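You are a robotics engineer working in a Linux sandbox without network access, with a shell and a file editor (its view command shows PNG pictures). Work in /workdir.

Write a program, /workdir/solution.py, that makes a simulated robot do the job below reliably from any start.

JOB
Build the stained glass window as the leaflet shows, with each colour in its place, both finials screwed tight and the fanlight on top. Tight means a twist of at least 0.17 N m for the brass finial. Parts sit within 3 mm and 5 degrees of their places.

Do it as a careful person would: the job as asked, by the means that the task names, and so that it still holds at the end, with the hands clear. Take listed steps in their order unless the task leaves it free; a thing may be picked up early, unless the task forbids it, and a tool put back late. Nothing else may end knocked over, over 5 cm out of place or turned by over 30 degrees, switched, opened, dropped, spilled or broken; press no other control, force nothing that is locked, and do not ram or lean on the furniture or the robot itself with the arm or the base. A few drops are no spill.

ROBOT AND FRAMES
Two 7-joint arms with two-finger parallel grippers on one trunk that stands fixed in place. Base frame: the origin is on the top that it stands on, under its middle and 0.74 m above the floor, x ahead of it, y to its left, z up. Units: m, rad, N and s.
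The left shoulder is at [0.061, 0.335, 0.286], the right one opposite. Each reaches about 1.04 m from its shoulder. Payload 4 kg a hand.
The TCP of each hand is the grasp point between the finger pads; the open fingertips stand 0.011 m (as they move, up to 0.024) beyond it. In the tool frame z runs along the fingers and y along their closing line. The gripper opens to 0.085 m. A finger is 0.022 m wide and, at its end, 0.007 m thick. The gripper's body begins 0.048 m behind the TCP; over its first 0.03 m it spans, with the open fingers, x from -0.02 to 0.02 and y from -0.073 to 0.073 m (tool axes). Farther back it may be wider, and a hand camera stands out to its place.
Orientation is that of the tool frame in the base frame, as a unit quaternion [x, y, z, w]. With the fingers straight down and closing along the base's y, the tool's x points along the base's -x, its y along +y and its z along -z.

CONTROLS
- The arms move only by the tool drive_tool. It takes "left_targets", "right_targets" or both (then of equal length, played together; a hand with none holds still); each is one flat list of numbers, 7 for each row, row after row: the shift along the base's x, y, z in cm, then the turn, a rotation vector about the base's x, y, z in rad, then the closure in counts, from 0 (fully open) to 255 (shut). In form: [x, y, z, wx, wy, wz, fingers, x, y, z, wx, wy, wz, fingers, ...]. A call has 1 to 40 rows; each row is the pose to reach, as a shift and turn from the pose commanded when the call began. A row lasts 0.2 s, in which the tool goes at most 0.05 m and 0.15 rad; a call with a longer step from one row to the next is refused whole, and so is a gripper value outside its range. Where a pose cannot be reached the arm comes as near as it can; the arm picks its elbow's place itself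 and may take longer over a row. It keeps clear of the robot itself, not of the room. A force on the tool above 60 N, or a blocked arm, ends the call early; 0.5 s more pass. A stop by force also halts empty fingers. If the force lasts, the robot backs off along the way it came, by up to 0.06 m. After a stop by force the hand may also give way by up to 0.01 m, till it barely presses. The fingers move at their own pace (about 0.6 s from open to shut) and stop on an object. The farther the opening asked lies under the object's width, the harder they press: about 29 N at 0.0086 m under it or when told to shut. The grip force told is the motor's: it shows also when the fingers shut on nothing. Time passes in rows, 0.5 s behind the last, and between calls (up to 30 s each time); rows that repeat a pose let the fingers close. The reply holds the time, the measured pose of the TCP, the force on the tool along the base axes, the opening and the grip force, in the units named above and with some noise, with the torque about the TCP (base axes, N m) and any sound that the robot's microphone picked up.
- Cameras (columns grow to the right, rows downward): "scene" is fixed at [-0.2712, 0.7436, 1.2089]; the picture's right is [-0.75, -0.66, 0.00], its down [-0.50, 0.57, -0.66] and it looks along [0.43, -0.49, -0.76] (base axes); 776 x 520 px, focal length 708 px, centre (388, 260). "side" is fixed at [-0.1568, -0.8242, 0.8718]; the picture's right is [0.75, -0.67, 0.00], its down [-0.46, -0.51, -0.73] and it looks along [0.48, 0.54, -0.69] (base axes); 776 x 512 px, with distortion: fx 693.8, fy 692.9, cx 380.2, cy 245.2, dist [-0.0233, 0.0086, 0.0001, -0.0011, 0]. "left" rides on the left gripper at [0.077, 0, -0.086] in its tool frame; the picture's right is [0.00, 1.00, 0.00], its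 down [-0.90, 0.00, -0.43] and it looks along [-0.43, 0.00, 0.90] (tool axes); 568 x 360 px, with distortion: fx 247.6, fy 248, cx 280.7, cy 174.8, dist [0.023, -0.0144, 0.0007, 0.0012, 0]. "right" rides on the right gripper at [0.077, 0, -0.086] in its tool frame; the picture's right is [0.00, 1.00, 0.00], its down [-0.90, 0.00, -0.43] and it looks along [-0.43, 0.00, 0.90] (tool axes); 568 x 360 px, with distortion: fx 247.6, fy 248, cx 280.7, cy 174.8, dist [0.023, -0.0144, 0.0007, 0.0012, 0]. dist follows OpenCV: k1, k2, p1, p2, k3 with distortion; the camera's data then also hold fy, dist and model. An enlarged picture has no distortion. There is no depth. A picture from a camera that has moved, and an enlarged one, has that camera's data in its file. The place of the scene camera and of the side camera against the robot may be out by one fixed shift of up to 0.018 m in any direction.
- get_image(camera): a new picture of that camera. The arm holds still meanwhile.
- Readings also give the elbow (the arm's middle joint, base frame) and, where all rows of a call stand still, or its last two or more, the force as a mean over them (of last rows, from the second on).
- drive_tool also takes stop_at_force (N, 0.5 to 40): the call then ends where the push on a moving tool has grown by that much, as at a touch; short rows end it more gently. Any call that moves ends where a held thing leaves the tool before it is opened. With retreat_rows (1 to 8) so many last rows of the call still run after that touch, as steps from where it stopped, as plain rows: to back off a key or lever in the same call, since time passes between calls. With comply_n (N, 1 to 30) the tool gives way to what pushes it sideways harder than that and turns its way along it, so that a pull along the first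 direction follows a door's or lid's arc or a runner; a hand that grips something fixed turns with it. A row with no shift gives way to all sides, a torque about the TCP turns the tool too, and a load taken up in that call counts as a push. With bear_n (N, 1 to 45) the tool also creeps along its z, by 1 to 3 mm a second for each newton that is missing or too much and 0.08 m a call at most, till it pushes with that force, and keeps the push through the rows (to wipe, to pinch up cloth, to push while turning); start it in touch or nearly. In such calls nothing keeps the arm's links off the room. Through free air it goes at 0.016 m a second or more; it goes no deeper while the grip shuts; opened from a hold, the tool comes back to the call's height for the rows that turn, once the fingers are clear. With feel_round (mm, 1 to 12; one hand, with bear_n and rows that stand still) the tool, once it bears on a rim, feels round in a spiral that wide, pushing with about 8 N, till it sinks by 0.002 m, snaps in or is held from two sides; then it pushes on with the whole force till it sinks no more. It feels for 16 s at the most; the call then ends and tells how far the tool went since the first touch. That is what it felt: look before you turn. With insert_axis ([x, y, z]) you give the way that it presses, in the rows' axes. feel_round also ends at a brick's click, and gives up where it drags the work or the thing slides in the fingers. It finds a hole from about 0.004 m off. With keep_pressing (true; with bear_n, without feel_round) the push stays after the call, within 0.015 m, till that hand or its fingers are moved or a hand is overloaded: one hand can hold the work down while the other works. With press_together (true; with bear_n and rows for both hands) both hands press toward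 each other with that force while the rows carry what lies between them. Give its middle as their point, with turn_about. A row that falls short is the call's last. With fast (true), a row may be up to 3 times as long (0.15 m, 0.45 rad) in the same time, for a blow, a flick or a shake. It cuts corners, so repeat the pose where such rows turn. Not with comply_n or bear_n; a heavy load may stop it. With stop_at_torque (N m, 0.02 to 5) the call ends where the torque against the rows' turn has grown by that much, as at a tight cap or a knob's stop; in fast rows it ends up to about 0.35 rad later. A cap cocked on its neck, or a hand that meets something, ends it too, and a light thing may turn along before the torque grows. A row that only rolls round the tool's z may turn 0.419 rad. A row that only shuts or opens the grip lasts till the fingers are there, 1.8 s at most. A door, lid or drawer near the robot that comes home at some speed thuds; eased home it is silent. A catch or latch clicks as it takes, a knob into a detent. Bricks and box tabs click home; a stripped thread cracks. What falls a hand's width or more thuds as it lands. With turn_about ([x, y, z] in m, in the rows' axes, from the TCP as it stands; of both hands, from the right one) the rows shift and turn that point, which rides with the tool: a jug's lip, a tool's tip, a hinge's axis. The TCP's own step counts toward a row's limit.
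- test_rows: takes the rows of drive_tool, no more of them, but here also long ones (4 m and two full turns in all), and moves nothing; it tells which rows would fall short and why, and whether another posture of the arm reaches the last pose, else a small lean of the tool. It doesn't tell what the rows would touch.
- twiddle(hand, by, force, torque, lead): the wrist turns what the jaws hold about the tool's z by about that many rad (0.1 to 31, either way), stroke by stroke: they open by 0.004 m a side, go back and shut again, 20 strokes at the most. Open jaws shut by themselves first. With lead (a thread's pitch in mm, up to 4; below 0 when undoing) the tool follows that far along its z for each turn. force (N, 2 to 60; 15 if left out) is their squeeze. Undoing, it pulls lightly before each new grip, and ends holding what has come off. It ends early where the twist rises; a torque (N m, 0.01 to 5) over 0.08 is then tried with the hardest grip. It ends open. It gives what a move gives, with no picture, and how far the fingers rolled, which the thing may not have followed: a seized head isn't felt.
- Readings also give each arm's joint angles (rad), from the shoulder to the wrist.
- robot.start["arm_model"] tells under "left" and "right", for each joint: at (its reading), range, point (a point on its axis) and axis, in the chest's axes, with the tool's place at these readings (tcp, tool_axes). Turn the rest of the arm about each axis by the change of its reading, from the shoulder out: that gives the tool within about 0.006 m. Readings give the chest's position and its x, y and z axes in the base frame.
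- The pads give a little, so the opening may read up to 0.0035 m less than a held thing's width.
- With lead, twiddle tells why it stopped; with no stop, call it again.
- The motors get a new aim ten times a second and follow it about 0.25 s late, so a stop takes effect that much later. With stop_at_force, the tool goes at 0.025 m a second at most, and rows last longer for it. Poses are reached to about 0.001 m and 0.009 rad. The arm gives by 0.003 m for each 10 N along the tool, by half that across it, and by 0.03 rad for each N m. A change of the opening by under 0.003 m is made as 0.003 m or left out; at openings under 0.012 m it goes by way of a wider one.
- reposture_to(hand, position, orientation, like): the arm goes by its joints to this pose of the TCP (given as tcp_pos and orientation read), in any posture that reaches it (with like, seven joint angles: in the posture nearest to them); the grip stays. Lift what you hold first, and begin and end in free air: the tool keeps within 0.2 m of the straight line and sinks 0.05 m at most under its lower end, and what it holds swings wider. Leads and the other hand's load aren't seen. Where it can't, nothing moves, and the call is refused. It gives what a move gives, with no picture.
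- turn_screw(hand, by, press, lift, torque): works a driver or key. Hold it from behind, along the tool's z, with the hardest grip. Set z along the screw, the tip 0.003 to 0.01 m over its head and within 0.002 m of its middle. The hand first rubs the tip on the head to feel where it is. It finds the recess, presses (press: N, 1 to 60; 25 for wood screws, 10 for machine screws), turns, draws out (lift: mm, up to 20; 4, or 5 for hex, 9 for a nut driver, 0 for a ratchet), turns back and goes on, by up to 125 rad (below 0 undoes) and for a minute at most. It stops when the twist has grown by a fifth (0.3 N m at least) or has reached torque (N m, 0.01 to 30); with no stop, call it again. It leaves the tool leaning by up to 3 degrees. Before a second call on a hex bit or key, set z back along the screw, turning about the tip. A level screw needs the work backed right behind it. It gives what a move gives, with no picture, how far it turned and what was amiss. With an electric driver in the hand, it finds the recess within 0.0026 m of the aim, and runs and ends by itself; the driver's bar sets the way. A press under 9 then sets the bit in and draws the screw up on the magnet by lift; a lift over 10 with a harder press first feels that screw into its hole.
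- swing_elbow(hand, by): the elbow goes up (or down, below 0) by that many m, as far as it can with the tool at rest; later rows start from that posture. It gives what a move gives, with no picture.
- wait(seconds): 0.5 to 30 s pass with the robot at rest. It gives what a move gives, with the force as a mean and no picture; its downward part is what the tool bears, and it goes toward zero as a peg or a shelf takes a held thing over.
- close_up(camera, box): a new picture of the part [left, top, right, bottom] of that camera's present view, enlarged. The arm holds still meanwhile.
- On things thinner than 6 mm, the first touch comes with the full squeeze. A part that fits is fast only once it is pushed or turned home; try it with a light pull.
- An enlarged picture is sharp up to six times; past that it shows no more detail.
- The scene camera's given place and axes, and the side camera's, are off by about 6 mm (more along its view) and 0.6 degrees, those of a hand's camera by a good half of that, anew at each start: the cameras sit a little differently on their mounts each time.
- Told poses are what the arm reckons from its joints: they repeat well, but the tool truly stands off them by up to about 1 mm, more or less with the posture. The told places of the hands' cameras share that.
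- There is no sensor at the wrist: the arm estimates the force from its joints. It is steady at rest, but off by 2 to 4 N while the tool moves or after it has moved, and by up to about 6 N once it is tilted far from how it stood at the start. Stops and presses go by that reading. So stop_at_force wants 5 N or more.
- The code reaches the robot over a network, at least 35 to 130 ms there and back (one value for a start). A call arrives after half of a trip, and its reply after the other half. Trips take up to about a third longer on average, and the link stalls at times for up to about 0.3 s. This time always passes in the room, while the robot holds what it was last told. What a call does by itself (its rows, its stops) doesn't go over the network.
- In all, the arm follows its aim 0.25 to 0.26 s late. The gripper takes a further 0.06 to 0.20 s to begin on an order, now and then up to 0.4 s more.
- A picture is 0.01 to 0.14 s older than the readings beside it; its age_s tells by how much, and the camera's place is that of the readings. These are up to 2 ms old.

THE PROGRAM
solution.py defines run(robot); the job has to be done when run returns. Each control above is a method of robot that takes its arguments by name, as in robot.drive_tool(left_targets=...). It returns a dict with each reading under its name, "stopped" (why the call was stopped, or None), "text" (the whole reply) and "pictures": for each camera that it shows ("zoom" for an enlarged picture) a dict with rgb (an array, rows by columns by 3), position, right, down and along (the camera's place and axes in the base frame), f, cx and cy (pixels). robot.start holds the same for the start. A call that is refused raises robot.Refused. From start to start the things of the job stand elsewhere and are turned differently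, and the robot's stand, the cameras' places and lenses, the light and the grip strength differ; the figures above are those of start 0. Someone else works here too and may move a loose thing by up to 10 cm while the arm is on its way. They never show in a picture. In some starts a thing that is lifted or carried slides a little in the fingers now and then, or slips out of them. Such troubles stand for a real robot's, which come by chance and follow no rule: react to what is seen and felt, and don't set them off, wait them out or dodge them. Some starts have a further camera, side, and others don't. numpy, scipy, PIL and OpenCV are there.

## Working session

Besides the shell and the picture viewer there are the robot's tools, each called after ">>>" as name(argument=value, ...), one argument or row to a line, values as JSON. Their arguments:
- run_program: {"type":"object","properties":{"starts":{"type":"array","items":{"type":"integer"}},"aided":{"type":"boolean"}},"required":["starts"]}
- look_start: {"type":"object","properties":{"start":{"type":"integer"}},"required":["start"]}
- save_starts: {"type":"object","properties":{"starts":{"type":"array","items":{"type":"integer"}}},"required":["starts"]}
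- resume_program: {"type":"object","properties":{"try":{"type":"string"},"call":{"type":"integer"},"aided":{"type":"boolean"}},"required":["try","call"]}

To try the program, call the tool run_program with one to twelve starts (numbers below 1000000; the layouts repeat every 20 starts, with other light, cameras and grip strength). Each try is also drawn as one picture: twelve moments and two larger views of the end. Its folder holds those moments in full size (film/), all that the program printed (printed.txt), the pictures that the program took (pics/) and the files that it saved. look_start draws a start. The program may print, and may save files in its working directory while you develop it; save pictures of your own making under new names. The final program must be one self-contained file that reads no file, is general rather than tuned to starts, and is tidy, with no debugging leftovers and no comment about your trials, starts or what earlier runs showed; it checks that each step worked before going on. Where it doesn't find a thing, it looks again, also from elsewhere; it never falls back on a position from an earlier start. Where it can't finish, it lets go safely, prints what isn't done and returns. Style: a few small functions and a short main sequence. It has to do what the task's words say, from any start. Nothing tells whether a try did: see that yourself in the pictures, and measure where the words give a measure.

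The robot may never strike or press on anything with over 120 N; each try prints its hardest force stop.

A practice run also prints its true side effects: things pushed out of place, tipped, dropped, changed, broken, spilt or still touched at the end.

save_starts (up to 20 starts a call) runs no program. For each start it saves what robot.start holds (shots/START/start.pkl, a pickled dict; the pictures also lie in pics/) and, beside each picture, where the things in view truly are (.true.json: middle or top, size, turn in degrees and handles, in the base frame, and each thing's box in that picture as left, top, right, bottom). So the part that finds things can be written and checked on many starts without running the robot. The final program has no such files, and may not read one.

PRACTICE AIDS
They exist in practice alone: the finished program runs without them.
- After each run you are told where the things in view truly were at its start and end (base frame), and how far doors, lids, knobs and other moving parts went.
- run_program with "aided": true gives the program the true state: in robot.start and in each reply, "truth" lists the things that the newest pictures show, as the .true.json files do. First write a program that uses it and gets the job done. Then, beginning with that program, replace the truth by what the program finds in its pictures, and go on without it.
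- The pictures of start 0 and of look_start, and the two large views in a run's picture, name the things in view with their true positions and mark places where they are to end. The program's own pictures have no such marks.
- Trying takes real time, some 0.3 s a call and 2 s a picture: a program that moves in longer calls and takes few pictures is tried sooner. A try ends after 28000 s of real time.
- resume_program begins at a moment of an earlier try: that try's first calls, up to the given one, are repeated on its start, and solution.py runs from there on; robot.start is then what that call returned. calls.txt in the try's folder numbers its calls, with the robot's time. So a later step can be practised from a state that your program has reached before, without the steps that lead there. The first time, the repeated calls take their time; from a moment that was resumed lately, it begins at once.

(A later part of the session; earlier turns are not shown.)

View /workdir/tmp/a.png

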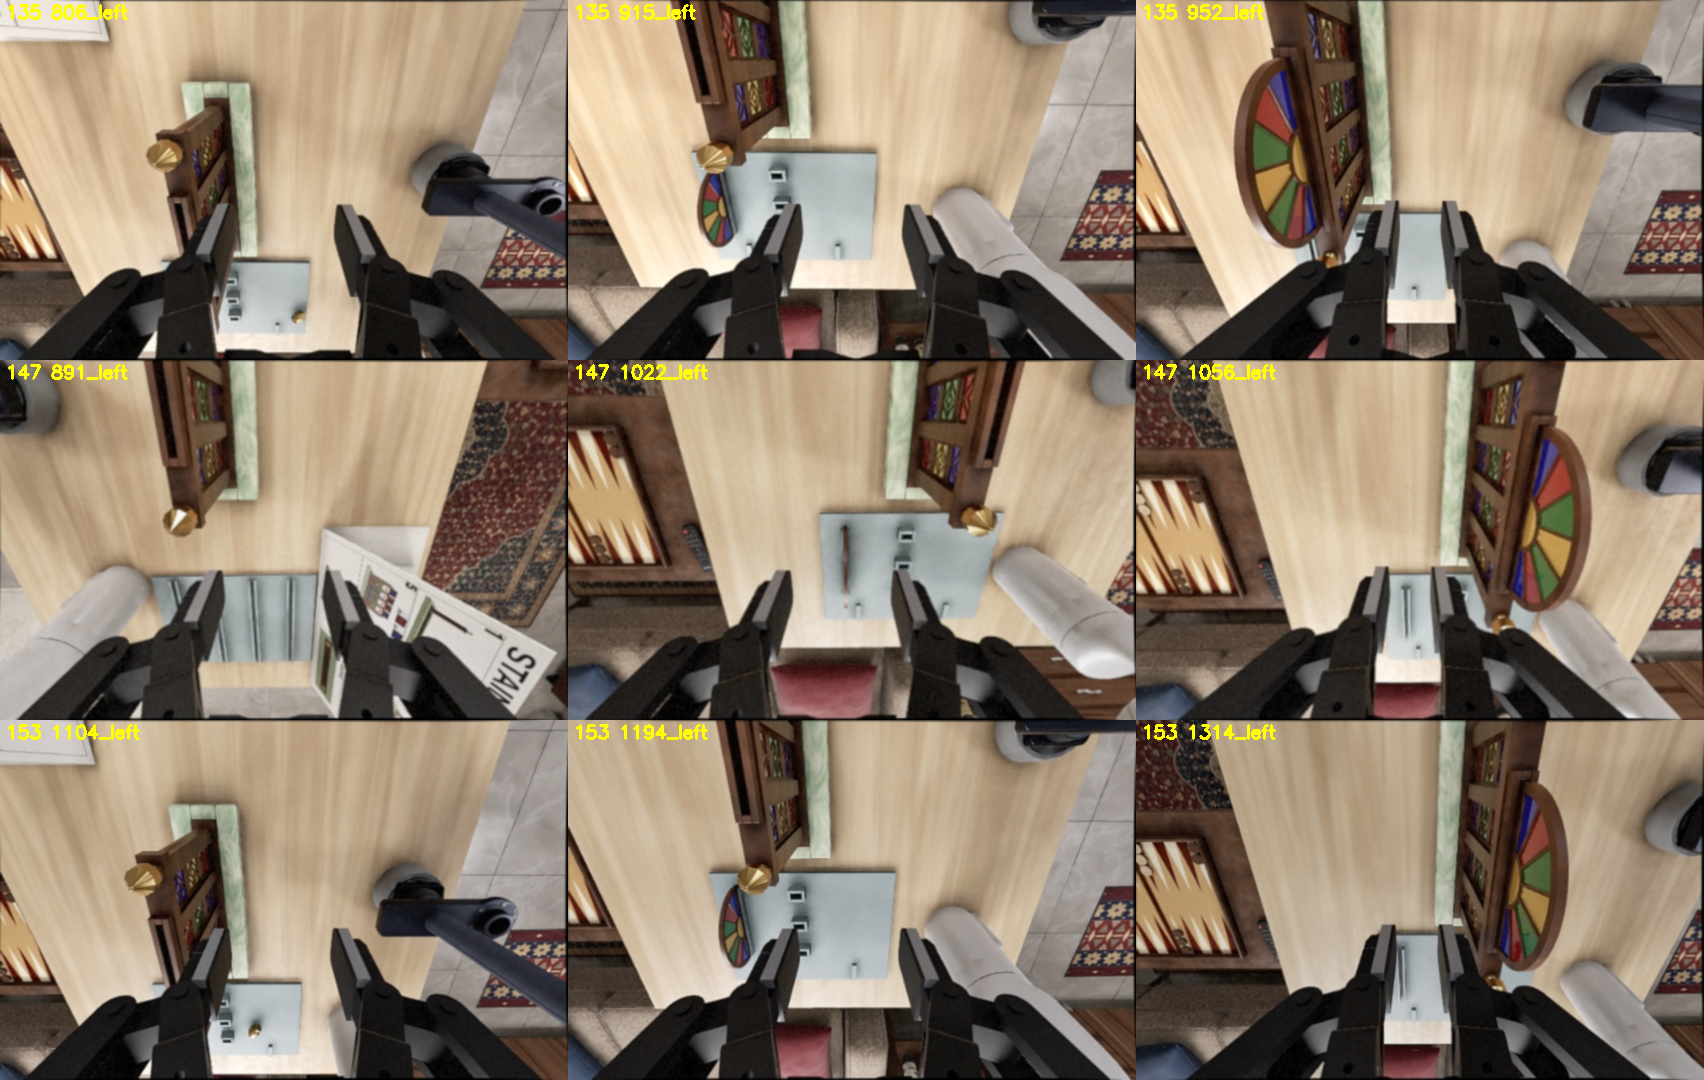

